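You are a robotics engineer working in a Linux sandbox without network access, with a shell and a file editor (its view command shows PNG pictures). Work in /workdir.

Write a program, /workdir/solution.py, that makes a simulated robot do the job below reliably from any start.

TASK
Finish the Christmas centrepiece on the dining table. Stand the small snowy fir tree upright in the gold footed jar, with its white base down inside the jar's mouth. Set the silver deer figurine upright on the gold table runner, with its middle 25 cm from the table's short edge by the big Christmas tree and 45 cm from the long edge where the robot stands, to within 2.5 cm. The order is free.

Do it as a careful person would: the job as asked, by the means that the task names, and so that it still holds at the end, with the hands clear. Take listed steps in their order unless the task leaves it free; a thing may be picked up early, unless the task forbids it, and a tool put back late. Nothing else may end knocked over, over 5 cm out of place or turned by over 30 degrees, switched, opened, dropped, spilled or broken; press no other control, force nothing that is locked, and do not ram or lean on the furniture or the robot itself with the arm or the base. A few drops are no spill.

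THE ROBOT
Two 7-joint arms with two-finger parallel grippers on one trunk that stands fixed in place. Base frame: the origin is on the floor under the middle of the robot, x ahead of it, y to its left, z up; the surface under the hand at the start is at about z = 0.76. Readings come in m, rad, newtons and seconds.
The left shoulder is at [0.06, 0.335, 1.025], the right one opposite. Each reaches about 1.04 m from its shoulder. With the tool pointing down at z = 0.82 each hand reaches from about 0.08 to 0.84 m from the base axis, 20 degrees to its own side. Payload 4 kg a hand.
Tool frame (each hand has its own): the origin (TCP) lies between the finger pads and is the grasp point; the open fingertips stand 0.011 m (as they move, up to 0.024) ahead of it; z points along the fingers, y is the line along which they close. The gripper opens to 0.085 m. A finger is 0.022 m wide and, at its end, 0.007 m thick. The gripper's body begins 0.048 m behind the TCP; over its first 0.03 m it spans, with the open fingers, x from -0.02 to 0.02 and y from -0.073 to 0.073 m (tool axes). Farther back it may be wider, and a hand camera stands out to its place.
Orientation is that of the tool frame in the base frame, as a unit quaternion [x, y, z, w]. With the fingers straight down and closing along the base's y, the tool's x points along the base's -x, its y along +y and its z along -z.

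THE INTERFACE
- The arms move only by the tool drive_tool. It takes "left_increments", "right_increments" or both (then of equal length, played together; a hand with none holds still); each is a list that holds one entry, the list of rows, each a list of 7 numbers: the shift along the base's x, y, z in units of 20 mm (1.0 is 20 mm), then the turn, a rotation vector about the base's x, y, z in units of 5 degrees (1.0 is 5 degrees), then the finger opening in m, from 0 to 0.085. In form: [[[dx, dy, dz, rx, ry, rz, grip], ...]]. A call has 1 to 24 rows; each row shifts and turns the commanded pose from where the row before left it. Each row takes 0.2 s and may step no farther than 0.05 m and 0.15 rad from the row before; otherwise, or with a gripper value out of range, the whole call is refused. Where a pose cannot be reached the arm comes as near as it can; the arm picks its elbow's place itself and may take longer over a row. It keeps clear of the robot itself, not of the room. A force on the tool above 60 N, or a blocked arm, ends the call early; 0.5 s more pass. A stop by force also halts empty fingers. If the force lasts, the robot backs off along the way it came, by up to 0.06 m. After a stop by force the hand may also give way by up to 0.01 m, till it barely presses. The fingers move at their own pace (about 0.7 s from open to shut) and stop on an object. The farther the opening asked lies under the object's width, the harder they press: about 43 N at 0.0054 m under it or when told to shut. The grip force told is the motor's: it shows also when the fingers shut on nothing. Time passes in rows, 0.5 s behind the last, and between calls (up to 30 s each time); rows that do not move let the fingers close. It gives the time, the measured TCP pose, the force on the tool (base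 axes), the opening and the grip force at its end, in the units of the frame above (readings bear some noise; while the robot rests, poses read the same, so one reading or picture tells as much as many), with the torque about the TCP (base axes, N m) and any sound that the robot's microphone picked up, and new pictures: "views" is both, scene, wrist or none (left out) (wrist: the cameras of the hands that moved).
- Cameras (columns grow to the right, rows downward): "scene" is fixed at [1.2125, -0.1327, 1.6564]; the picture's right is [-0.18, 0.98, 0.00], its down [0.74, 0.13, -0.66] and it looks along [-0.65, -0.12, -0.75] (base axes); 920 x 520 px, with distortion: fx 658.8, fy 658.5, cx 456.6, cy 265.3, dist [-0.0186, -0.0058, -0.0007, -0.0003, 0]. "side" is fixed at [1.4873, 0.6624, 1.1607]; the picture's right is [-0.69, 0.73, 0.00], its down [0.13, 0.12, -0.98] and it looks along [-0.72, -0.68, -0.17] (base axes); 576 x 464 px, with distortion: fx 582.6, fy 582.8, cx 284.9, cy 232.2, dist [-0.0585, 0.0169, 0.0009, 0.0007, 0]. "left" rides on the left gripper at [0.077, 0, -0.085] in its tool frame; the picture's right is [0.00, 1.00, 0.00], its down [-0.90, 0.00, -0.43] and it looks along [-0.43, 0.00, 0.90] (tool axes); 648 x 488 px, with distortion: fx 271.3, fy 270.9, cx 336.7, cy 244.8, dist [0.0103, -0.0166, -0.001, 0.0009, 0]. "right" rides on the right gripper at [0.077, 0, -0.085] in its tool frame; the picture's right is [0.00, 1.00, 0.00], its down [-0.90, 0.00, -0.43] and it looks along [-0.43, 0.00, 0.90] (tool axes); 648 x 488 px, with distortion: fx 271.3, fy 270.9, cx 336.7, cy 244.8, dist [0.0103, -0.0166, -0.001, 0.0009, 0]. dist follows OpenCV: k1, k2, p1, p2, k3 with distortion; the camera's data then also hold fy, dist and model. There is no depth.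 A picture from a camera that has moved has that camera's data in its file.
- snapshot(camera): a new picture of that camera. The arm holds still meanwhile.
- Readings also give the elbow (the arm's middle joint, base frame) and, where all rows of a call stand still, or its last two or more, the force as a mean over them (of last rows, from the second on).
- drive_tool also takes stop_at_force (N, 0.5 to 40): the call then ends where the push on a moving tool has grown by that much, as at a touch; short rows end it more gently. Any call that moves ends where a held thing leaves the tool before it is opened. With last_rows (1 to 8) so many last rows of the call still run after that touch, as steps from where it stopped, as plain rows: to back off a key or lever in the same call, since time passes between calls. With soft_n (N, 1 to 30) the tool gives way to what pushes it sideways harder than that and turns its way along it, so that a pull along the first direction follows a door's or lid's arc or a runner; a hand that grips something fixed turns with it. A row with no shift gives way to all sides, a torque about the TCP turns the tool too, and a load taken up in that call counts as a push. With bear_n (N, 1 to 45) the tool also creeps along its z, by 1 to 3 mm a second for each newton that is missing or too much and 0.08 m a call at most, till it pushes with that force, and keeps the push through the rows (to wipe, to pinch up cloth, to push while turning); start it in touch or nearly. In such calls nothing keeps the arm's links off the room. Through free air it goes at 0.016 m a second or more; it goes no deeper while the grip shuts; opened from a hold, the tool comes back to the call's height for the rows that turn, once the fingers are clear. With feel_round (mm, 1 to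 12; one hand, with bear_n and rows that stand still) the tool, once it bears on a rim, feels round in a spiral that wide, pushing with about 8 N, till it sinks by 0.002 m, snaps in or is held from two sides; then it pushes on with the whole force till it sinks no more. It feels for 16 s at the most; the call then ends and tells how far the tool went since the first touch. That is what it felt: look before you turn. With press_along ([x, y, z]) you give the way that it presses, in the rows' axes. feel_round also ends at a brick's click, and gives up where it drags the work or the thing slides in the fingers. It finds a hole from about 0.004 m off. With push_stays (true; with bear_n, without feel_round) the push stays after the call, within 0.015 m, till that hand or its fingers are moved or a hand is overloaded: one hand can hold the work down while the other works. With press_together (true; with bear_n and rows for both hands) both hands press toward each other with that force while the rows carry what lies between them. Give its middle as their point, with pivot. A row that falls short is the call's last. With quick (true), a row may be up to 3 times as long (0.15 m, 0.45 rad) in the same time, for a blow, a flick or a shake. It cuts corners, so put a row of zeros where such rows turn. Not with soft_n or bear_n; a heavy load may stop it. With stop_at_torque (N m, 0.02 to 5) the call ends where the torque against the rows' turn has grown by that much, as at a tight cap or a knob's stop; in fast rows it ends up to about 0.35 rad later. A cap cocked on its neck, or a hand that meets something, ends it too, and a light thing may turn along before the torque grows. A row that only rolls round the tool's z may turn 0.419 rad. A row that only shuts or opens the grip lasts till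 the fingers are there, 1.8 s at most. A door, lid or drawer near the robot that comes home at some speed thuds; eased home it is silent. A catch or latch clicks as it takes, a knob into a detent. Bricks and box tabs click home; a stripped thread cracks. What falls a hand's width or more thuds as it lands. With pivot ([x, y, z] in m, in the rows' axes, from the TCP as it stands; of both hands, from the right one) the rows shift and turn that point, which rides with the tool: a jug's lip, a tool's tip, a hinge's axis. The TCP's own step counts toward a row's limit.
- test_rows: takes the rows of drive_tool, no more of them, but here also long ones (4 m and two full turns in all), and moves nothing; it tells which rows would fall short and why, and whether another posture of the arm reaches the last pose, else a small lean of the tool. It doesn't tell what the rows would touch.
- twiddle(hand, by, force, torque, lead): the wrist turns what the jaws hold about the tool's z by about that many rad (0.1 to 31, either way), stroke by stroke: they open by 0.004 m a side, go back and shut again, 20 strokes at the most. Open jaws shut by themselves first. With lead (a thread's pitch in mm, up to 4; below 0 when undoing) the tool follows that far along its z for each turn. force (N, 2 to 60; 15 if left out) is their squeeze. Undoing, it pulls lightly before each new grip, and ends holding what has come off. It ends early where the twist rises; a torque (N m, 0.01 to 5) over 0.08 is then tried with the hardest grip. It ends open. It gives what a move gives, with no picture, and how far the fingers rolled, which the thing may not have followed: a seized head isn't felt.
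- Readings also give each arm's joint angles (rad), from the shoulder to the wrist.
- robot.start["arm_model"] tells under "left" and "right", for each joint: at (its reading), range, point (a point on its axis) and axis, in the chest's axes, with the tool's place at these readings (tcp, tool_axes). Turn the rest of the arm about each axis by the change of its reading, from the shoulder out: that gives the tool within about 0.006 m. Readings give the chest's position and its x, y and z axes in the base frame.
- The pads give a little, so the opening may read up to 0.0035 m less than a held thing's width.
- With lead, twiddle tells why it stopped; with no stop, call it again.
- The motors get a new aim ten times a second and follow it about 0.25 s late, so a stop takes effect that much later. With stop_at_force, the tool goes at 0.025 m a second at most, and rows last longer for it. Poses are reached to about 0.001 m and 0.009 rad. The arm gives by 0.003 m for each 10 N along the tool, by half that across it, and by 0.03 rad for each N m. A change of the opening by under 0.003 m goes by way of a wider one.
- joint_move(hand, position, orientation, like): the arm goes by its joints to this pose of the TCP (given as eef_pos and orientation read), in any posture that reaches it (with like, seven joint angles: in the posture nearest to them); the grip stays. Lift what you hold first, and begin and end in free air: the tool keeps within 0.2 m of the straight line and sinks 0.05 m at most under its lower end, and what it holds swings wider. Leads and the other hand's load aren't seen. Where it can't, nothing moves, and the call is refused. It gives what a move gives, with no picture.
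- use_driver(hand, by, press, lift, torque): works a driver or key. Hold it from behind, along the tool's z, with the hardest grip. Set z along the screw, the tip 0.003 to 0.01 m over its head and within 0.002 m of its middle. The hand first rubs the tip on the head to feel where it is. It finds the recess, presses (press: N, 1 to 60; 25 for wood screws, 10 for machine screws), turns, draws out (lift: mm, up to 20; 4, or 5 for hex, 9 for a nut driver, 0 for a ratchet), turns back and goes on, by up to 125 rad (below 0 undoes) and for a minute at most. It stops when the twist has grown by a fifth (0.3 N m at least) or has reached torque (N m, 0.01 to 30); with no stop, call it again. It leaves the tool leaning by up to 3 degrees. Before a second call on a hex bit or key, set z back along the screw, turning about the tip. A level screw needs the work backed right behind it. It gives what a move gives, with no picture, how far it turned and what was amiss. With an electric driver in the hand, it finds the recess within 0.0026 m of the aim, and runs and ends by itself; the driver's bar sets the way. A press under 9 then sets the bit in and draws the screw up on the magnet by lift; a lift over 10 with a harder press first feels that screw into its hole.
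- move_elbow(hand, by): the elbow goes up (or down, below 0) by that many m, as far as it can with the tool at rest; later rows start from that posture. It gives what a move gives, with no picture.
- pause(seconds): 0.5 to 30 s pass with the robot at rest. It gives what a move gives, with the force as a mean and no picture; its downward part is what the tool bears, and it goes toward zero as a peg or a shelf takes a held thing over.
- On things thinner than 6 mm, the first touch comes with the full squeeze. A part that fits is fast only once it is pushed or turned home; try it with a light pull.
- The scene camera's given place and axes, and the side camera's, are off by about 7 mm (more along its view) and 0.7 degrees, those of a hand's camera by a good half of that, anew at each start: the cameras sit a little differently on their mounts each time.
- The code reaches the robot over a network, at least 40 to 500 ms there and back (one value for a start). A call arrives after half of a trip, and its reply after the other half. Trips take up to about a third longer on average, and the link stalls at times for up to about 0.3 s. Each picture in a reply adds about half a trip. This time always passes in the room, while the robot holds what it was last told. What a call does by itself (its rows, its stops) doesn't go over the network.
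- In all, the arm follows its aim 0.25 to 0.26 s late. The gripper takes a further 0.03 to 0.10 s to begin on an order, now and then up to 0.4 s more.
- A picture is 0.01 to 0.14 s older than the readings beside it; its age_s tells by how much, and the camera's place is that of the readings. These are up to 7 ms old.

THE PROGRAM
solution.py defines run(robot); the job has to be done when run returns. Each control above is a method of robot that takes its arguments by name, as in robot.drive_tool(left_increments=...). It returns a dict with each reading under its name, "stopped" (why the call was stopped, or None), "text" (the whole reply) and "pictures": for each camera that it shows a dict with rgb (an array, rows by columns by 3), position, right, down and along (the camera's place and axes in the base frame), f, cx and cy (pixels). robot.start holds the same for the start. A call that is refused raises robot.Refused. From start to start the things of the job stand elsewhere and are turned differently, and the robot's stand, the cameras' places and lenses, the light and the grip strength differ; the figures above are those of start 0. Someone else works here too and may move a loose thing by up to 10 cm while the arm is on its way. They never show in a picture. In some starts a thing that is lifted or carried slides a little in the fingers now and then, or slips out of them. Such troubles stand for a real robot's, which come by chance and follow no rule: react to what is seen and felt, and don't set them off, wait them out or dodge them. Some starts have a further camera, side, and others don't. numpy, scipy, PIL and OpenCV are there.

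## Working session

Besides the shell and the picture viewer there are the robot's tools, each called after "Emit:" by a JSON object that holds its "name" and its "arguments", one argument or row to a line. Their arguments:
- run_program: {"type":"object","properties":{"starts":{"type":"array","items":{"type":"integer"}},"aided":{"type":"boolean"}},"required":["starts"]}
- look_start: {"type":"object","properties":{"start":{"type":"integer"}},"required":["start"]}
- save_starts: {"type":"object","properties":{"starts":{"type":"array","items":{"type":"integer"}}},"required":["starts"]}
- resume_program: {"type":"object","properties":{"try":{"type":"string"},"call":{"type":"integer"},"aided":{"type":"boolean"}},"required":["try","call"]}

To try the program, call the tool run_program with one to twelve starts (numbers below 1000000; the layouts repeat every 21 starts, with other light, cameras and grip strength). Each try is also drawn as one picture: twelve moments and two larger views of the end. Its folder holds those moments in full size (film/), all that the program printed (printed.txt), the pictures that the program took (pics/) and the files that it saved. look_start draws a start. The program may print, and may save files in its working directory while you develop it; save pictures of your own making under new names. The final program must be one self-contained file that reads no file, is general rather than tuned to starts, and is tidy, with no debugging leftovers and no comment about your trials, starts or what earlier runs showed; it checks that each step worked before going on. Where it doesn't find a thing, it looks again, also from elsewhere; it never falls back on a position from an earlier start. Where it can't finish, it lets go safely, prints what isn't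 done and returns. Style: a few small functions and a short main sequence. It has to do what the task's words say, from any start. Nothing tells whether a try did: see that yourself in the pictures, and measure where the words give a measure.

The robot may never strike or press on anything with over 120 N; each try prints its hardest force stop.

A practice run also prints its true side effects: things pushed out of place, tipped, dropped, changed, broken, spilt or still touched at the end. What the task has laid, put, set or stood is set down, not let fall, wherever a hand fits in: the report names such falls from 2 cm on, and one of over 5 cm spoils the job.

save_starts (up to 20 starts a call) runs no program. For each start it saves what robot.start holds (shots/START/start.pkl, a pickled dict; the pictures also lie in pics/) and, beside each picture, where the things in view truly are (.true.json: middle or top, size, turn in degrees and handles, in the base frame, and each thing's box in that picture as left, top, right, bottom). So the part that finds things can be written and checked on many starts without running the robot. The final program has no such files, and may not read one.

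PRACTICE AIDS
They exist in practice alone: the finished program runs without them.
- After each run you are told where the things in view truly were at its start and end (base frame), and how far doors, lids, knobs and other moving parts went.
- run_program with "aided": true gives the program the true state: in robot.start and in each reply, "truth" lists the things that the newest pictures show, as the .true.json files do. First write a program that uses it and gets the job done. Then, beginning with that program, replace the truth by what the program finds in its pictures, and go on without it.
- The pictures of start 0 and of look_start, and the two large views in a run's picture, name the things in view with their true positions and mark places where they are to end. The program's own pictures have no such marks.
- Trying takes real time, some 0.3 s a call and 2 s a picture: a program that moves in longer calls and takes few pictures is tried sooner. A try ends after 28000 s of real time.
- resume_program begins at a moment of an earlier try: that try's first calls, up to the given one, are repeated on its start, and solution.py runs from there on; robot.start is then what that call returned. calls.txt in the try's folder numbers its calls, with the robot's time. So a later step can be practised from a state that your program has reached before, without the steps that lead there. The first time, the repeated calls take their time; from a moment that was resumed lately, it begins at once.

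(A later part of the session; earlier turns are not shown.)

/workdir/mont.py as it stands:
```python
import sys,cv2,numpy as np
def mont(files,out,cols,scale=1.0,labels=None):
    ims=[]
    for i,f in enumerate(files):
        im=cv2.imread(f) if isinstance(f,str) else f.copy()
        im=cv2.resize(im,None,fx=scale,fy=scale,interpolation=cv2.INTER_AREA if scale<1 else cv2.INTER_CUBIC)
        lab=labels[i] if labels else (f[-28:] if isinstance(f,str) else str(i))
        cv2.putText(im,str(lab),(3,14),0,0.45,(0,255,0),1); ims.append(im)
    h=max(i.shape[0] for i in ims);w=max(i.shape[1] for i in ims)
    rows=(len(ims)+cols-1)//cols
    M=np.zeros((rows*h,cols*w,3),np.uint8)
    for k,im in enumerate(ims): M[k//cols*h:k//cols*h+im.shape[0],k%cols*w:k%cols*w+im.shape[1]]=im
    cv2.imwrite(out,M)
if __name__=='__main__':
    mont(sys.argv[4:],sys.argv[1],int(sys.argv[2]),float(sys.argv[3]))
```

```bash
cd /workdir; cat src/d_see.py src/e_table.py
```

```text
# ---------------------------------------------------------------- pictures

def tool_pose(readings, hand):
    return pose(readings[hand + "_eef_pos"], Rotation.from_quat(readings[hand + "_orientation"]))


def gripper_parts(readings, hand):
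    """Corners of boxes that cover a gripper."""
    half = readings[hand + "_finger_gap"] / 2
    boxes = [((-0.04, 0.04), (-0.045, 0.045), (-0.09, -0.062))]
    for side in (-1, 1):
        boxes.append(((-0.014, 0.014), (side * (half - 0.003), side * (half + 0.013)), (-0.04, 0.027 - 0.25 * half)))
        boxes.append(((-0.023, 0.023), (side * (half - 0.012), side * (half + 0.043)), (-0.09, -0.022 - 0.25 * half)))
    return [placed(tool_pose(readings, hand), list(product(*box))) for box in boxes]


def sample(image, pixels):
    return map_coordinates(image, [pixels[..., 1], pixels[..., 0]], order=1, output=np.float32)


class View:
    """A hand camera's picture. Wood, runner and gold are warm in it; fir and deer are not."""

    def __init__(self, picture, readings, mount):
        self.rgb, self.dist = picture["rgb"], np.array(picture.get("dist", np.zeros(5)), float)
        self.lens = np.array([[picture["f"], 0, picture["cx"]],
                              [0, picture.get("fy", picture["f"]), picture["cy"]], [0, 0, 1]])
        axes = np.column_stack([picture["right"], picture["down"], picture["along"]])
        self.camera = pose(picture["position"], Rotation.from_matrix(axes)) @ mount
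        red, green, blue = cv2.split(np.log(cv2.GaussianBlur(self.rgb.astype(np.float32), (0, 0), 0.8) + 25))
        self.warmth, self.light = np.minimum(red - blue, 0.6), np.exp(green / 2) / 16
        self.free = np.ones(red.shape, np.uint8)
        self.hide([part for hand in HANDS for part in gripper_parts(readings, hand)])

    def project(self, points):
        local = (points - self.camera[:3, 3]) @ self.camera[:3, :3]
        x, y = (local[..., i] / np.maximum(local[..., 2], 0.002) for i in (0, 1))
        k1, k2, p1, p2, k3 = self.dist
        r = np.minimum(x * x + y * y, 3)
        gain = 1 + r * (k1 + r * (k2 + r * k3)) + np.clip(2 * p1 * y + 2 * p2 * x, -0.1, 0.1)
        return np.stack([x * gain + p2 * r, y * gain + p1 * r], -1) * np.diag(self.lens)[:2] + self.lens[:2, 2]

    def covered(self, parts):
        """Mask of the pixels that these convex parts cover."""
        mask = np.zeros(self.rgb.shape[:2], np.uint8)
        for points in parts:
            if ((points - self.camera[:3, 3]) @ self.camera[:3, 2]).max() > 0:
                cv2.fillConvexPoly(mask, cv2.convexHull(self.project(points).round().astype(np.int32)), 1)
        return mask

    def hide(self, parts):
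        self.free *= 1 - self.covered(parts)

    def features(self):
        """Rays (camera axes) and descriptors of the picture's key points."""
        grey = cv2.cvtColor(self.rgb, cv2.COLOR_RGB2GRAY)
        sift = cv2.SIFT_create(contrastThreshold=0.02, enable_precise_upscale=True)
        keys, descriptors = sift.detectAndCompute(grey, cv2.erode(self.free, np.ones((41, 41))))
        flat = cv2.undistortPoints(np.array([key.pt for key in keys]), self.lens, self.dist)[:, 0]
        return unit(np.c_[flat, np.ones(len(flat))]), descriptors

    def coolness(self):
        """How much less warm each pixel is than its surroundings, from -1 to 1."""
        free = self.free.astype(np.float32)
        around = cv2.GaussianBlur(self.warmth * free, (0, 0), 40) / (cv2.GaussianBlur(free, (0, 0), 40) + 1e-6)
        return np.tanh((around - self.warmth - 0.03) / 0.1) * free


def calibrate(views):
    """The camera's error on its mount: that for which rays to matched key points meet."""
    pairs = []
    for (a, rays_a, marks_a), (b, rays_b, marks_b) in combinations([(v.camera, *v.features()) for v in views], 2):
        matches = [best for best, other in cv2.BFMatcher().knnMatch(marks_a, marks_b, k=2)
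                   if best.distance < 0.7 * other.distance]
        pairs.append((a, rays_a[[m.queryIdx for m in matches]], b, rays_b[[m.trainIdx for m in matches]]))

    def misses(change):
        mount, angles = nudged(pose(), change), []
        for a, rays_a, b, rays_b in pairs:
            a, b = a @ mount, b @ mount
            rays_a, rays_b, line = rays_a @ a[:3, :3].T, rays_b @ b[:3, :3].T, b[:3, 3] - a[:3, 3]
            plane_a, plane_b = np.cross(line, rays_a), np.cross(line, rays_b)
            angles.append((plane_a * rays_b).sum(1) / np.sqrt((plane_a ** 2 + plane_b ** 2).sum(1)))
        return np.concatenate(angles + [0.1 * change]) * 1000

    change = np.zeros(6)
    for spread in (7, 1.5):
        change = least_squares(misses, change, loss="cauchy", f_scale=spread, x_scale=0.005).x
    if (abs(misses(change)) < 2).sum() < 100 or abs(change).max() > 0.03:
        raise Trouble("a hand camera could not be calibrated")
    return nudged(pose(), change)


# ---------------------------------------------------------------- finding things

def outline(shape, at, view):
    """Surface points on the shape's visible outline, their pixels and the outward directions there."""
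    points, normals = placed(at, shape.points), shape.normals @ at[:3, :3].T
    clear = view.free * (1 - view.covered(shape.parts(at)))
    index = np.flatnonzero(abs((unit(points - view.camera[:3, 3]) * normals).sum(1)) < 0.17)
    pixels = view.project(points[index])
    out = unit(view.project(points[index] + 0.001 * normals[index]) - pixels)
    seen = sample(clear, pixels + 2.5 * out) * sample(clear, pixels + 5 * out) * sample(view.free, pixels - 4 * out) > 0.9
    return index[seen], pixels[seen], out[seen]


def edges(view, pixels, out, reach):
    """Where an edge from cool to warm crosses each outward line, and how clear it is (0 to 1)."""
    offsets = np.linspace(-reach, reach, 25)
    line = pixels[:, None] + offsets[:, None] * out[:, None]
    warmer, lighter = (sample(image, line + 1.5 * out[:, None]) - sample(image, line - 1.5 * out[:, None])
                       for image in (view.warmth, view.light))
    contrast = np.maximum(warmer + 0.5 * abs(lighter), 0)
    best = (contrast * np.exp(-(offsets / reach) ** 2)).argmax(1)
    rows = np.arange(len(pixels))
    return line[rows, best], np.minimum(contrast[rows, best] / 0.15, 1)


def fit(shape, at, views):
    """Pull the shape's outline onto the pictures' edges. Gives the pose and the share that fits."""
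    scales = [max(1, 0.3 / norm(placed(at, shape.core).mean(0) - view.camera[:3, 3])) for view in views]
    for reach in (12, 12, 9, 6, 4, 4, 3, 3):
        slopes, gaps, weights = [], [], []
        for view, scale in zip(views, scales):
            index, pixels, out = outline(shape, at, view)
            found, clearness = edges(view, pixels, out, reach * scale)
            moves = [view.project(placed(nudged(at, step), shape.points[index])) - pixels for step in np.eye(6) * 1e-4]
            slopes.append((np.array(moves) * out).sum(2).T / 1e-4 / scale)
            gaps.append(((found - pixels) * out).sum(1) / scale)
            weights.append(clearness ** 2)
        slopes, gaps, weights = map(np.concatenate, (slopes, gaps, weights))
        change = np.zeros(6)
        for _ in range(4):
            weighted = slopes.T * weights / (1 + ((gaps - slopes @ change) * 3 / reach) ** 2)
            change = np.linalg.solve(weighted @ slopes + np.diag([1e5] * 3 + [1e3] * 3), weighted @ gaps)
        at = nudged(at, change)
    return at, (weights * (abs(gaps) < 1.6)).sum() / max(len(gaps), 300)


def locate(shape, views, guesses, span):
    """Best fit among the guessed poses, each tried at all shifts up to span along x, y and z."""
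    cell, span = 0.008, np.array(span)
    cores = np.array([placed(guess, np.r_[shape.core, shape.air]) for guess in guesses])
    low, high = cores.min((0, 1)) - span - cell, cores.max((0, 1)) + span + 2 * cell
    grid = np.stack(np.meshgrid(*map(np.arange, low, high, [cell] * 3), indexing="ij"), -1)
    cool, seen = sum(np.array([sample(image, pixels) for image in (view.coolness(), view.free)])
                     for view in views for pixels in [view.project(grid)])
    volume = cool / (seen + 0.5)
    signs = np.repeat(np.float32([1, -0.6]), len(shape.core))
    strides = np.array(volume.strides) // volume.itemsize
    shifts = np.array(list(product(*(range(-int(s / cell), int(s / cell) + 1) for s in span))))
    ranked = []
    for guess, core in zip(guesses, cores):
        scores = signs @ volume.take((((core - low) / cell).round().astype(int) @ strides)[:, None] + shifts @ strides)
        ranked.append((scores.max(), shifted(guess, shifts[scores.argmax()] * cell)))
    tried, best = [], (None, -1)
    for at in guesses[:1] + [at for _, at in sorted(ranked, key=lambda entry: -entry[0])]:
        rivals = [other for other in tried if near(at, other, 0.2, 181)]
        if len(rivals) < 20 and not any(near(at, other, 0.025, 14) for other in rivals):
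            tried.append(at)
            best = max(best, fit(shape, at, views), key=lambda result: result[1])
            if best[1] > 0.8 or len(tried) * len(views) > 200:
                break
    fit.tried = len(tried)
    return best


def level_edges(views, low, high, z):
    """A 1 mm grid at height z, and the edges that the views agree on there (as doubled angles)."""
    x, y = np.meshgrid(*map(np.arange, low, high, [0.001] * 2), indexing="ij")
    grid, total, count = np.dstack([x, y, np.full_like(x, z)]), 0, 0
    for view in views:
        pixels = view.project(grid)
        seen = sample(cv2.erode(view.free, np.ones((5, 5)), borderValue=0), pixels) > 0.9
        along_x, along_y = np.gradient(sample(view.light, pixels))
        slope = (along_x + 1j * along_y) * seen
        total, count = total + slope ** 2 / (abs(slope) ** 2 + 0.02 ** 2), count + seen
    return grid, total / (0.75 * count + 0.25 * len(views))


def find_jar(views, low, high):
    """The jar's pose, from the circle of its rim, or None."""
    grid, field = level_edges(views, low, high, RIM_Z)
    spoke = np.add.outer(np.arange(-70, 71), 1j * np.arange(-70, 71))
    ring = np.exp(-((abs(spoke) - 1000 * RIM_RADIUS) / 1.5) ** 2 - 2j * np.angle(spoke))
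    score = fftconvolve(field, ring / abs(ring).sum(), "same").real
    find_jar.score = score
    if score.max() < 0.22:
        return None
    top = np.maximum(score - 0.9 * score.max(), 0)
    return pose([*np.average(grid.reshape(-1, 3), 0, top.ravel())[:2], TABLE_Z])


def find_corner(views):
    """Pose of the table's near left corner: x along the short edge, -y along the long one."""
    grid, field = level_edges(views, (0.1, -0.6), (1.2, 0.7), TABLE_Z)
    points, field = grid[abs(field) > 0.1], field[abs(field) > 0.1]
    best = (250, None)
    for yaw in np.arange(-15, 15, 0.2):
        x, y, _ = euler("z", -yaw).apply(points).T
        across = (field * np.exp(-2j * np.radians(yaw))).real
        long_edge, xs = np.histogram(x, np.arange(0.0995, 0.52, 0.002), weights=across)
        short_edge, ys = np.histogram(y, np.arange(0.0995, 0.7, 0.002), weights=-across)
        strength = np.sqrt(long_edge.max() * short_edge.max())
        if strength > best[0]:
            corner = xs[long_edge.argmax()] + 0.001, ys[short_edge.argmax()] + 0.001, TABLE_Z
            best = strength, pose(turn=euler("z", yaw)) @ pose(corner)
            find_corner.dbg = strength, long_edge, short_edge
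    return best[1]
```

```bash
cd /workdir; cat src/f_arms.py src/g_scene.py
```

```text
# ---------------------------------------------------------------- moving

HIGH = 1.17
WRIST = 0.31
POSTURE = [0, 0, -0.3, 1.5, 0.1, 1.3, -0.5]
TOUR = [(0.42, 0.22, 1.2, 0, 70), (0.58, 0.16, HIGH, -5, 45), (0.42, 0.2, HIGH, -45, 55),
        (0.33, 0.22, HIGH, -90, 70), (0.42, 0.2, HIGH, -175, 90)]
WRIST_POSTS = {"left": [(0.35, 0.33, 1.3), (0.62, 0.33, 1.3)], "right": [(0.3, -0.5, 1.35), (0.5, -0.5, 1.35)]}


def tour(hand):
    """Poses from which a hand's camera overlooks the table. The first is its home."""
    return [pointing((x, SIDE[hand] * y, z), SIDE[hand] * heading, pitch) for x, y, z, heading, pitch in TOUR]


class Arms:
    """The robot, with its latest readings and what each hand was last told."""

    def __init__(self, robot):
        self.robot, self.readings = robot, robot.start
        self.aim = {hand: self.tool(hand) for hand in HANDS}
        self.grip = dict.fromkeys(HANDS, OPEN)
        self.mount = {}

    def tool(self, hand):
        return tool_pose(self.readings, hand)

    def holds(self, hand):
        return self.grip[hand] == 0 and self.readings[hand + "_finger_gap"] > 0.005

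    def rows(self, hand, changes):
        rows = [np.r_[change[:3] / 0.02, np.degrees(change[3:]) / 5, self.grip[hand]].tolist() for change in changes]
        return {hand + "_increments": [rows]}

    def can(self, hand, path):
        reply = self.robot.test_rows(**self.rows(hand, map(difference, [self.aim[hand]] + path, path)))
        return "every row is in reach" in reply["text"]

    def drive(self, hand, target, step=0.04, force=None):
        """Go straight to the target in rows of this length. Tells whether the hand got there."""
        change, stop = difference(self.aim[hand], target), {"stop_at_force": force} if force else {}
        count = int(max(norm(change[:3]), norm(change[3:]) / 3.5) / step) + 1
        for done in range(0, count, 24):
            self.readings = self.robot.drive_tool(**self.rows(hand, [change / count] * min(24, count - done)), **stop)
            if self.readings["stopped"]:
                break
        arrived = not self.readings["stopped"] and near(self.tool(hand), target, 0.008, 3)
        self.aim[hand] = target if arrived else self.tool(hand)
        return arrived

    def fingers(self, hand, opening):
        self.grip[hand] = opening
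        self.drive(hand, self.aim[hand])

    def home(self, hand):
        """Rise, then go home by the joints, which also unwinds the arm."""
        target = tour(hand)[0]
        self.drive(hand, raised(shifted(self.aim[hand], (target - self.aim[hand])[:3, 3] / 3), target[2, 3]))
        self.readings = self.robot.joint_move(hand=hand, position=target[:3, 3].tolist(), like=POSTURE,
                                              orientation=Rotation.from_matrix(target[:3, :3]).as_quat().tolist())
        self.aim[hand] = self.tool(hand)

    def shoot(self, hand):
        self.readings = self.robot.pause(seconds=0.5)
        return self.robot.snapshot(camera=hand)["pictures"][hand], self.readings

    def look(self, hand):
        return View(*self.shoot(hand), self.mount[hand])

    def watch(self, hand, at, post):
        """Look at a thing from the side, with the wrist at one of its posts."""
        spot = at[:3, 3] + 0.2 * UP
        line = spot - WRIST_POSTS[hand][post]
        tool = pointing(spot, azimuth(line), np.degrees(np.arcsin(-unit(line)[2])))
        self.drive(hand, backed(tool, max(norm(line) - WRIST, 0.25)))
        return self.look(hand)

    def survey(self, offset):
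        """Look over the table with both hands, calibrating their cameras the first time."""
        views = []
        for hand in HANDS:
            self.drive(hand, raised(self.aim[hand], HIGH))
        for hand in HANDS:
            self.home(hand)
        for hand in HANDS:
            shots = []
            for stop in tour(hand):
                self.drive(hand, shifted(stop, offset))
                shots.append(self.shoot(hand))
            self.home(hand)
            if hand not in self.mount:
                self.mount[hand] = calibrate([View(*shot, pose()) for shot in shots])
            views += [View(*shot, self.mount[hand]) for shot in shots]
        return views


# ---------------------------------------------------------------- keeping track of things

DEER_SPOT = (0.45, -0.25, 0.002)


def in_fingers(tool, at):
    """Poses into which a thing may have swung and twisted between the fingers."""
    pinch, axis = tool[:3, 1], at[:3, 2]
    turns = [Rotation.from_rotvec(swing * pinch + lean * np.cross(pinch, axis), degrees=True)
             * Rotation.from_rotvec(twist * axis, degrees=True)
             for swing, lean, twist in product(range(-70, 71, 10), (-15, 0, 15), range(-60, 61, 15))]
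    return [pose(tool[:3, 3], turn) @ shifted(at, -tool[:3, 3]) for turn in turns]


class Table:
    """The table's corner, and where the things on it were last seen."""

    def __init__(self, arms):
        self.arms, self.corner, self.at = arms, None, {}

    def others(self, shape):
        return [part for other, at in self.at.items() if other is not shape for part in other.parts(at)]

    def see(self, shape, views, guesses, span):
        at, share = locate(shape, views, guesses, span)
        found = share > (0.55 if len(views) > 2 else 0.65)
        if found:
            self.at[shape] = at
        return found

    def see_jar(self, views):
        middle, span = (self.at[JAR][:2, 3], 0.2) if JAR in self.at else (np.array([0.75, -0.1]), 0.35)
        at = find_jar(views, middle - span, middle + span)
        if at is not None and not (JAR in self.at and near(at, self.at[JAR], 0.006, 1)):
            self.at[JAR] = at
        return at is not None

    def survey(self, wanted):
        """Search the whole table, and again from other places while something needed is missing."""
        for offset in ((0, 0, 0), (-0.03, 0.04, 0.06), (0.04, -0.03, 0.1)):
            views = self.arms.survey(offset)
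            if self.corner is None:
                self.corner = find_corner(views)
            seen = [shape for shape in (FIR, DEER) if self.see(shape, views, shape.rests(0.55, 0), (0.35, 0.5, 0))]
            if self.see_jar(views) and self.corner is not None and wanted in seen:
                return
        raise Trouble(f"the {wanted.name}, the jar or the table's corner was not found")

    def see_again(self, shape, views, guesses, span):
        """Like see, for a thing near its last place; the other things are blanked out."""
        at = self.at[shape]
        for view in views:
            view.hide([part for part in self.others(shape) if part[:, 2].max() > at[2, 3]])
        return self.see(shape, views, [at] + guesses, span)

    def find(self, shape):
        """Find a thing that no hand holds: about its last place, else anywhere."""
        if shape in self.at:
            at = self.at[shape]
            views = [self.arms.watch(hand, at, post) for hand in HANDS for post in (1, 0)]
            if self.see_again(shape, views, shape.rests(*at[:2, 3]), (0.2, 0.2, 0)):
                return
        self.survey(shape)

    def follow(self, hand, shape, posts=(0,)):
        """Measure a thing at or in this hand, with the other hand watching. Gives the views."""
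        at = self.at[shape]
        guesses = in_fingers(self.arms.aim[hand], at) if self.arms.holds(hand) else []
        for posts in (posts, (1, 0)):
            views = [self.arms.watch(OTHER[hand], at, post) for post in posts] + [self.arms.look(hand)]
            if self.see_again(shape, views, guesses, [0.017] * 3):
                return views
        raise Trouble(f"the {shape.name} is not where it was expected")

    def goals(self, shape):
        """End poses, the best first. The fir turns its bare side to the ornaments beside the jar."""
        if shape is FIR:
            seat = pose([*self.at[JAR][:2, 3], SEAT_Z], Rotation.from_matrix(self.corner[:3, :3]))
            return [seat @ pose(turn=euler("z", yaw)) for yaw in (-70, -55, -85, -40)]
        return [self.corner @ pose(DEER_SPOT, euler("z", 170 + yaw)) for yaw in sorted(range(-180, 180, 20), key=abs)]

    def stopovers(self, shape):
        """Upright poses on the nearest free spot of bare table, for taking a new grip."""
        taken = KDTree(np.concatenate(self.others(shape))[:, :2])
        spot = min((self.corner @ pose((0.21, y, 0)) for y in np.arange(-0.75, -0.15, 0.03)),
                   key=lambda at: norm(at[:2, 3] - self.at[shape][:2, 3]) - 10 * min(taken.query(at[:2, 3])[0], 0.16))
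        return [spot @ pose(turn=euler("z", yaw - 30)) for yaw in sorted(range(-180, 180, 30), key=abs)]

    def is_done(self, shape):
        off = self.at[shape][:3, 3] - self.goals(shape)[0][:3, 3]
        return norm(off[:2]) < 0.015 and abs(off[2]) < 0.012 and tilt(self.at[shape]) < 7
```

```bash
cd /workdir; cat src/h_work.py dbg.py sh.sh ed.py mk.sh
```

```text
# ---------------------------------------------------------------- planning

def has_room(table, hand, shape, tool):
    """Whether the arm is at ease there, and clear of the other arm, the things and the decorations."""
    wrist = backed(tool, WRIST)[:3, 3]
    depth, beside, _ = placed(inv(table.corner), wrist)
    x, y, z = placed(inv(tool), np.concatenate(table.others(shape))).T
    return (0.26 < norm(wrist - (0.06, SIDE[hand] * 0.335, 1.025)) < 0.72 and depth < 0.41 and beside < 0
            and norm(wrist - WRIST_POSTS[OTHER[hand]][0]) > 0.3 and tool[2, 2] < -0.2
            and tool[2, 3] - 0.06 * abs(tool[2, 1]) > TABLE_Z + 0.02
            and not np.any((abs(x) < 0.025) & (abs(y) < 0.06) & (z < 0.015) | (np.hypot(x, y) < 0.09) & (z < -0.06)))


def carry_height(table, shape, end):
    """Height for a thing's base that clears whatever stands near its way."""
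    points = np.concatenate(table.others(shape))
    way = KDTree(np.linspace(table.at[shape][:2, 3], end[:2, 3], 30))
    return points[way.query(points[:, :2])[0] < 0.12, 2].max(initial=TABLE_Z) + 0.04


def feasible(table, hand, shape, grasp, end):
    """Whether the hand can get to this grasp, and with it carry the thing to that end."""
    start, finish = table.at[shape] @ grasp, end @ grasp
    above = raised(end, carry_height(table, shape, end)) @ grasp
    path = [raised(start, above[2, 3]), above, finish, backed(finish)]
    if not table.arms.holds(hand):
        if start[2, 2] > -0.55:
            return False
        path = [raised(backed(start), HIGH), backed(start), start] + path
    return all(has_room(table, hand, shape, tool) for tool in path) and table.arms.can(hand, path)


def plan(table, shape, hands, grasps):
    """A hand, a grasp and an end pose: at the goal if that is in reach, else at a stopover."""
    stopovers = table.stopovers(shape)
    for ends in (table.goals(shape), stopovers[:3], stopovers[3:5], stopovers[5:]):
        for hand, end, grasp in product(hands, ends, grasps):
            if feasible(table, hand, shape, grasp, end):
                return hand, grasp, end
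    raise Trouble(f"there is no way to move the {shape.name}")


# ---------------------------------------------------------------- the job

def reach_for(table, hand, shape, grasp):
    """Put the open fingers round a thing, checking on the way that it is still there."""
    arms = table.arms
    arms.watch(OTHER[hand], table.at[shape], 0)
    for distance, height, stop in ((0.12, HIGH, None), (0.12, 0, 5), (0.06, 0, 5), (0, 0, 5)):
        tool = table.at[shape] @ grasp
        arms.drive(hand, raised(backed(tool, distance), height), force=stop)
        if not near(arms.tool(hand), raised(backed(tool, distance), height), 0.01, 4):
            raise Trouble(f"the hand was stopped on its way to the {shape.name}")
        table.follow(hand, shape)
        if not near(table.at[shape] @ grasp, tool, 0.008 + distance / 5, 10):
            raise Trouble(f"the {shape.name} has moved")


def move_held(table, hand, shape, target, step=0.005, force=3):
    """Move the held thing toward the target pose, then measure where it really is."""
    arms = table.arms
    grasp = inv(table.at[shape]) @ arms.aim[hand]
    arms.drive(hand, target @ grasp, step, force)
    table.at[shape] = arms.aim[hand] @ inv(grasp)
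    if not arms.holds(hand):
        raise Trouble(f"the {shape.name} is not in the fingers")
    by_jar = shape is FIR and norm((table.at[FIR] - table.at[JAR])[:2, 3]) < 0.2
    views = table.follow(hand, shape, (1, 0) if by_jar else (0,))
    if by_jar and table.at[FIR][2, 3] > RIM_Z + 0.005:
        for view in views:
            view.hide(FIR.parts(table.at[FIR]))
        table.see_jar(views)


def lowest(shape, at):
    return shape.points[(shape.points @ at[2, :3]).argmin()]


def leaning(shape, at, end):
    """The pose, leaning as the thing does now, from which it rolls about its lowest point onto end."""
    pivot = lowest(shape, at)
    return end @ pose(pivot, Rotation.align_vectors(UP, at[2, :3])[0]) @ pose(-pivot)


def over_jar(table, end, z):
    return shifted(end, [*table.at[JAR][:2, 3], z] - end[:3, 3])


def carry(table, hand, shape, end):
    """Bring the held thing over its end in short legs, lifting it again whenever it has sunk."""
    for _ in range(18):
        at = table.at[shape]
        if end[2, 3] == SEAT_Z:
            end = over_jar(table, end, SEAT_Z)
        height = carry_height(table, shape, end)
        sunk = height - placed(at, lowest(shape, at))[2]
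        hanging = leaning(shape, at, end) if shape is DEER and tilt(at) < 35 else end
        change = difference(at, shifted(hanging, (height - end[2, 3]) * UP))
        legs = max(norm(change[:3]) / 0.12, norm(change[3:]) / 0.7)
        if sunk > 0.015:
            move_held(table, hand, shape, shifted(at, sunk * UP), 0.008, None)
        elif legs > 0.15:
            move_held(table, hand, shape, nudged(at, change / np.ceil(legs)))
        else:
            return
    raise Trouble(f"the {shape.name} could not be carried")


def set_down(table, hand, shape, end):
    """Lower the held thing till it touches, then let it settle flat."""
    move_held(table, hand, shape, shifted(leaning(shape, table.at[shape], end), 0.008 * UP))
    for force in (4, 6, 8, 10):
        move_held(table, hand, shape, shifted(end, -0.002 * UP), 0.002, force)
        if table.at[shape][2, 3] < end[2, 3] + force / 1000 and tilt(table.at[shape]) < 4:
            return
    raise Trouble(f"the {shape.name} did not come down")


def insert(table, hand, end):
    """Line the fir's base up just over the rim, dip it into the mouth and lower it to its seat."""
    for _ in range(12):
        at = table.at[FIR]
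        if at[2, 3] < SEAT_Z + 0.005:
            return
        if at[2, 3] < RIM_Z - 0.02:
            z = SEAT_Z - 0.003
        elif near(at, over_jar(table, end, RIM_Z + 0.015), 0.004, 5):
            z = RIM_Z - 0.03
        else:
            z = RIM_Z + 0.015
        move_held(table, hand, FIR, over_jar(table, end, z), 0.003)
    raise Trouble("the fir did not go into the jar")


def put_back(table, hand, shape, start, grasp):
    """Lower a thing that is still held by touch alone: in the jar if it is in it, else where it was."""
    arms, tool = table.arms, start @ grasp
    if near(table.at[shape], shifted(table.at[JAR], 0.08 * UP), 0.045, 181):
        tool = shifted(arms.aim[hand], (SEAT_Z - table.at[shape][2, 3]) * UP)
    else:
        height = max(carry_height(table, shape, start) + grasp[2, 3], tool[2, 3], arms.aim[hand][2, 3]) + 0.02
        arms.drive(hand, raised(arms.aim[hand], height), 0.008)
        arms.drive(hand, raised(tool, height), 0.008)
    arms.drive(hand, shifted(tool, -0.003 * UP), 0.003, 8)


def transfer(table, shape, grasps):
    """One pick and place. It ends with the hand open and at home, whatever happens."""
    arms, start = table.arms, table.at[shape]
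    for hand in HANDS:
        arms.home(hand)
    hand, grasp, end = plan(table, shape, shape.hands, grasps)
    try:
        reach_for(table, hand, shape, grasp)
        arms.fingers(hand, 0)
        move_held(table, hand, shape, shifted(table.at[shape], 0.04 * UP), 0.008, None)
        _, _, end = plan(table, shape, [hand], [inv(table.at[shape]) @ arms.aim[hand]])
        carry(table, hand, shape, end)
        if end[2, 3] == SEAT_Z:
            insert(table, hand, end)
        else:
            set_down(table, hand, shape, end)
    except Trouble as trouble:
        print("Trying again:", trouble)
        grasps.sort(key=lambda other: other is grasp)
        if arms.holds(hand):
            put_back(table, hand, shape, start, grasp)
            table.at[shape] = start
    finally:
        arms.fingers(hand, OPEN)
        arms.drive(hand, backed(arms.aim[hand]), 0.01)
        arms.home(hand)


def bring(table, shape):
    """Move a thing until it is seen to stand at its goal."""
    grasps = list(shape.grasps)
    for _ in range(5):
        table.find(shape)
        if table.is_done(shape):
            return
        transfer(table, shape, grasps)
    raise Trouble("too many attempts")


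def run(robot):
    table = Table(Arms(robot))
    for shape in (FIR, DEER):
        try:
            bring(table, shape)
        except (Trouble, robot.Refused) as trouble:
            print(f"Not done: the {shape.name} is not in its place ({trouble}).")

# ---- development instrumentation
import pickle as _pk, time as _time, traceback as _tb
_out=open('out.txt','w'); _LOG=[]; _TAG=['survey']
np.set_printoptions(precision=3,suppress=True,linewidth=200)
def log(*a): print(*a,file=_out,flush=True)
def _err(a,b):
    d=difference(a,b); return np.r_[d[:3]*1000,np.degrees(d[3:])].round(1)
def _show(at): return '%s hd %.0f p %.0f'%(at[:3,3].round(3),np.degrees(np.arctan2(at[1,2],at[0,2])),np.degrees(np.arcsin(np.clip(-at[2,2],-1,1))))
def _thing(at): return '%s yaw %.0f tilt %.1f'%(at[:3,3].round(4),np.degrees(np.arctan2(at[1,0],at[0,0])),tilt(at))
_drive,_shoot,_swing=Arms.drive,Arms.shoot,Arms.home
def _d(s,h,t,*a,**k):
    r=_drive(s,h,t,*a,**k); n=s.readings
    log('  %.0f'%n['t'],h,_show(t),'OK' if r else 'FAIL '+str(n['stopped']),_err(t,s.tool(h)),'F',n[h+'_ft_force'],'gap',n[h+'_finger_gap'],'q',np.round(n[h+'_joint angles'],1),a,k or '',[l for l in n['text'].split('\n') if 'sound' in l.lower() or 'heard' in l.lower()] or '')
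    return r
def _w(s,h):
    r=_swing(s,h); n=s.readings; t=tour(h)[0]
    log('  %.0f'%n['t'],h,'SWING',_show(t),n['stopped'],_err(t,s.tool(h)),'q',np.round(n[h+'_joint angles'],1)); return r
def _s(s,h):
    p,n=_shoot(s,h); q=dict(p); q['rgb']=cv2.imencode('.png',p['rgb'])[1]
    _LOG.append(dict(tag=_TAG[0],cam=h,pic=q,mount=s.mount,truth=s.robot.pause(seconds=.5).get('truth') if 'truth' in s.robot.start else None,now={k:v for k,v in n.items() if k not in('pictures','truth')})); log('  shot',len(_LOG)-1,h); return p,n
Arms.drive,Arms.shoot,Arms.home=_d,_s,_w
_locate=locate
def locate(shape,views,*a,**k):
    t=_time.process_time(); r=_locate(shape,views,*a,**k); log('LOCATE',shape.name,len(views),_thing(r[0]),'q %.2f'%r[1],'%.1fs'%(_time.process_time()-t))
    _LOG[-1].setdefault('found',[]).append((shape.name,len(views),r)); return r
_find_jar=find_jar
def find_jar(views,*a):
    r=_find_jar(views,*a); sc=find_jar.score.copy();i=np.unravel_index(sc.argmax(),sc.shape);m=sc.max();sc[max(i[0]-12,0):i[0]+12,max(i[1]-12,0):i[1]+12]=0
    log('JAR',len(views),None if r is None else r[:2,3].round(4).tolist(),'%.2f %.2f'%(m,sc.max())); return r
_find_corner=find_corner
def find_corner(v):
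    r=_find_corner(v); log('CORNER',_thing(r),round(find_corner.dbg[0])); return r
_mh=move_held
def move_held(table,hand,shape,*a,**k):
    _mh(table,hand,shape,*a,**k); n=table.arms.readings; log('HELD %.0f'%n['t'],shape.name,_thing(table.at[shape]),'| grasp',_show(inv(table.at[shape])@table.arms.tool(hand)),n[hand+'_finger_gap'],n[hand+'_grip_force'],n.get(hand+'_mean force')[2],'q %.2f'%_LOG[-1]['found'][-1][2][1])
_plan=plan
def plan(table,shape,*a):
    h,g,e=_plan(table,shape,*a); _TAG[0]=shape.name; log('PLAN',shape.name,h,'grasp',_show(g),'end',_thing(e)); return h,g,e
import builtins as _b
def print(*a,**k):
    if not k: _b.print('PRINT',*a,file=_out,flush=True)
    _b.print(*a,**k)
_run=run
def run(robot):
    try: _run(robot)
    except Exception: log(_tb.format_exc()); print('CRASH')
    finally: _pk.dump(_LOG,open('log.pkl','wb'))
#!/bin/sh
sed -E 's/stopped in row ([0-9]+) \([a-z]* hand\): the force on the tool changed[^[]*/force\1 /; s/stopped in row ([0-9]+) \([a-z]* hand\): ([^;[]{0,30})[^[]*/stop\1 \2 /; s/ +/ /g; s/\{.stop_at_force.: ([0-9]+)\}/f\1/' | cut -c1-${1:-160}
def sub(f,*pairs):
    s=open(f).read()
    for a,b in pairs:
        assert a in s,(f,a); s=s.replace(a,b)
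    open(f,'w').write(s)
def between(f,a,b,new):
    s=open(f).read(); i=s.index(a); j=s.index(b,i) if b else len(s); open(f,'w').write(s[:i]+new+s[j:])
#!/bin/sh
cat /workdir/src/[a-y]_*.py $1 /workdir/dbg.py > /workdir/solution.py
```

```bash
cd /workdir; for s in 6 8; do echo == $s; grep -B14 -A6 PRINT runs/014_start$s/out.txt | grep -v shot | ./sh.sh 190; done; grep -h -E "CORNER" runs/014*/out.txt; grep -h JAR runs/014*/out.txt | awk '{print $2,$(NF-1),$NF}' | tr '\n' ';'
```

```text
== 6
LOCATE fir 2 [ 0.317 -0.168 0.758] yaw 176 tilt 1.3 q 0.83 0.3s
 132 left [ 0.395 -0.121 1.076] hd -130 p 46 OK [ 0.4 0.5 0.1 0. 0.1 -0.2] F [-1.1, 1.4, -0.5] gap 0.0852 q [ 0.3 0.7 -0.5 1.1 -0.5 1.4 1.7] () {'force': 5} 
 133 right [ 0.309 -0.329 1.148] hd 87 p 50 OK [ 0.3 -0.3 -0.7 -0.2 0. -0.1] F [-0.1, 0.2, -0.3] gap 0.0853 q [ 1.1 -0.5 1.3 1.8 -0.2 1.6 1.6] () 
LOCATE fir 2 [ 0.312 -0.18 0.757] yaw 178 tilt 1.8 q 0.21 0.3s
 139 right [ 0.401 -0.32 1.137] hd 119 p 46 OK [ 0.2 -0.1 -0.5 0.1 0.1 0.1] F [-0.2, 1.0, -0.6] gap 0.0853 q [ 2. -0.7 1.7 1.3 -0. 1.8 1.8] () 
 143 right [ 0.309 -0.329 1.148] hd 87 p 50 OK [ 0.4 -0.1 -0.3 -0.2 0.1 0.1] F [0.0, -0.9, -0.2] gap 0.0853 q [ 1.2 -0.5 1.3 1.8 -0.2 1.5 1.6] () 
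LOCATE fir 3 [ 0.318 -0.179 0.758] yaw 180 tilt 1.4 q 0.18 0.4s
PRINT Trying again: the fir is not where it was expected
 149 left [ 0.395 -0.121 1.076] hd -130 p 46 OK [ 0.2 0.6 0.2 0. 0.1 -0.3] F [0.2, 0.3, -0.4] gap 0.0852 q [ 0.3 0.7 -0.5 1.1 -0.5 1.4 1.7] () 
 152 left [ 0.448 -0.057 1.163] hd -130 p 46 OK [ 0.3 0.8 -1.8 0. 0.1 -0.2] F [-0.3, 0.2, 0.5] gap 0.0852 q [ 0.2 0.7 -0.5 0.8 -0.5 1.8 1.6] (0.01,) 
 154 left [0.438 0.035 1.2 ] hd -130 p 46 OK [ 0.1 -0.3 -1.4 -0.1 0. -0.3] F [-0.4, 0.2, -0.3] gap 0.0852 q [ 0. 0.6 -0.5 0.9 -0.5 1.9 1.7] () 
 160 left SWING [0.42 0.22 1.2 ] hd 0 p 70 None [-0.4 0. 0.6 0.1 0.1 0.1] q [ 0.1 -0.1 -0.3 1.5 0.1 1.4 -0.4]
 164 left [0.481 0.102 1.143] hd -121 p 30 OK [-0.7 0.2 -1.1 -0.1 0.3 -0.4] F [-0.8, 0.3, -0.2] gap 0.0852 q [-0. 0.6 -0.1 1.1 -0.9 1.9 2. ] () 
== 8
LOCATE fir 2 [ 0.404 -0.167 0.759] yaw 103 tilt 0.5 q 0.93 0.3s
 148 right [ 0.438 -0.199 1.103] hd 177 p 72 OK [-0.3 0.1 0.2 0. 0.1 -0. ] F [0.1, -0.2, -0.4] gap 0.0854 q [ 2.9 -0.5 2.3 1.2 0.2 1.8 2.6] () {'force': 5} 
 149 left [0.378 0.076 1.125] hd -84 p 34 OK [-0.5 -0.9 0.2 -0.5 0.3 -0.3] F [-0.3, 0.4, 0.1] gap 0.0854 q [ 0.3 0. 0.3 2. -1.1 1.2 1.9] () 
LOCATE fir 2 [ 0.402 -0.168 0.772] yaw 103 tilt 3.8 q 0.17 0.3s
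 157 left [0.515 0.09 1.135] hd -114 p 32 OK [-1.1 -0.6 1.5 -0. 0.2 -0.1] F [-0.4, -1.1, -0.2] gap 0.0854 q [ 0.2 0.6 0.3 1.1 -1.1 1.9 2. ] () 
 162 left [0.378 0.076 1.125] hd -84 p 34 OK [-1. -0. 0.2 -0.4 0.1 0.2] F [0.1, 0.4, -0.3] gap 0.0854 q [ 0.3 0. 0.3 2. -1.1 1.2 1.9] () 
LOCATE fir 3 [ 0.405 -0.169 0.764] yaw 101 tilt 3.9 q 0.18 0.5s
PRINT Trying again: the fir is not where it was expected
 170 right [ 0.438 -0.199 1.103] hd 177 p 72 OK [-0.1 0.2 0.4 -0.1 0.1 -0. ] F [-0.5, -0.1, -0.8] gap 0.0854 q [ 2.9 -0.5 2.3 1.2 0.2 1.8 2.6] () 
 172 right [ 0.475 -0.202 1.218] hd 177 p 72 FAIL None [-18.9 1.3 -57.2 0. -0.1 -0.1] F [0.8, -0.6, -0.2] gap 0.0854 q [ 3.1 -0.5 2.5 0.9 0.1 2.1 2.7] (0.01,) 
 173 right [ 0.444 -0.207 1.2 ] hd 177 p 72 FAIL None [ 10. 6.1 -37.7 0.1 -0.6 0.1] F [-0.6, 0.5, -0.8] gap 0.0854 q [ 3. -0.5 2.5 0.9 0.1 2. 2.7] () 
 182 right SWING [ 0.42 -0.22 1.2 ] hd 0 p 70 None [-0.1 -0.3 0.4 -0.2 0.2 0.2] q [ 0.1 -0.1 -0.2 1.5 0.1 1.4 -0.4]
 184 left [0.515 0.09 1.135] hd -114 p 32 OK [-2.8 0.3 -0.9 -0. 0.4 -0.1] F [-0.4, 0.2, -0.6] gap 0.0854 q [ 0.1 0.6 0.3 1.1 -1. 1.9 2. ] () 
CORNER [0.35  0.348 0.76 ] yaw -0 tilt 0.0 1048
CORNER [0.3   0.449 0.76 ] yaw -0 tilt 0.0 999
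CORNER [0.251 0.399 0.76 ] yaw -0 tilt 0.0 779
CORNER [0.251 0.399 0.76 ] yaw -0 tilt 0.0 935
10 0.43 0.15;3 0.41 0.20;3 0.23 0.17;3 0.30 0.21;3 0.27 0.19;10 0.49 0.16;3 0.53 0.17;3 0.29 0.15;3 0.30 0.18;3 0.27 0.16;10 0.56 0.18;3 0.28 0.14;3 0.38 0.22;3 0.35 0.20;10 0.56 0.19;3 0.46 0.21;3 0.34 0.23;3 0.31 0.19;
```

```bash
cd /workdir; cat dev.py; ls runs/014_start6 runs/014_start6/film
```

```text
import glob,pickle,time,sys
for f in sorted(glob.glob('/workdir/src/[a-y]_*.py')): exec(compile(open(f).read(),f,'exec'))
from mont import mont
from vis import truth
np.set_printoptions(precision=1,suppress=True,linewidth=170)
def truepose(t):
    at=pose([*t['centre'][:2],TABLE_Z],euler('z',t['yaw']))
    return at@pose([.027,-.004,0]) if 'fir' in t['name'] else at
def load(run):
    out=[]
    for l in pickle.load(open(run+'/log.pkl','rb')):
        p=dict(l['pic']); p['rgb']=cv2.imdecode(p['rgb'],1)
        v=View(p,l['now'],l['mount'][l['cam']]); v.tag=l['tag'];v.hand=l['cam'];v.truth=l.get('truth');v.now=l['now'];v.found=l.get('found',[]); out.append(v)
    return out
def overlay(v,items,crop=None,S=1):
    im=v.rgb[...,::-1].copy(); im[v.free==0]=im[v.free==0]//2+np.uint8([60,0,0])
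    pts=[outline(s,a,v)[1] for s,a in items]; o=np.zeros(2)
    if crop:
        q=v.project(placed(items[0][1],items[0][0].points)).clip(0,[648,488]); c=(q.min(0)+q.max(0))/2; half=max((q.max(0)-q.min(0)).max()/2+10,40); o=c-half; S=crop/2/half
        im=cv2.warpAffine(im,np.array([[S,0,-o[0]*S],[0,S,-o[1]*S]]),(crop,crop),flags=cv2.INTER_CUBIC)
    for p,col in zip(pts,[(0,0,255),(255,0,0),(0,255,0)]):
        for u in ((p-o)*S).round().astype(int): cv2.circle(im,tuple(map(int,u)),1 if crop else 0,col,-1)
    return im
def err(a,b):
    d=difference(a,b); return np.r_[d[:3]*1000,np.degrees(d[3:])]
def corner_true(s):
    c=truth(s%21)['table runner']['own_corners'][0]; return np.array([round((c[0]-.323)*20)/20,round((c[1]+.095)*20)/20,.76])
runs/014_start6:
calls.txt
film
film.png
log.pkl
out.txt
pics
printed.txt
solution.py

runs/014_start6/film:
00_0s.png
01_35s.png
02_67s.png
03_89s.png
04_132s.png
05_170s.png
06_211s.png
07_263s.png
08_332s.png
09_390s.png
10_484s.png
11_587s.png
```

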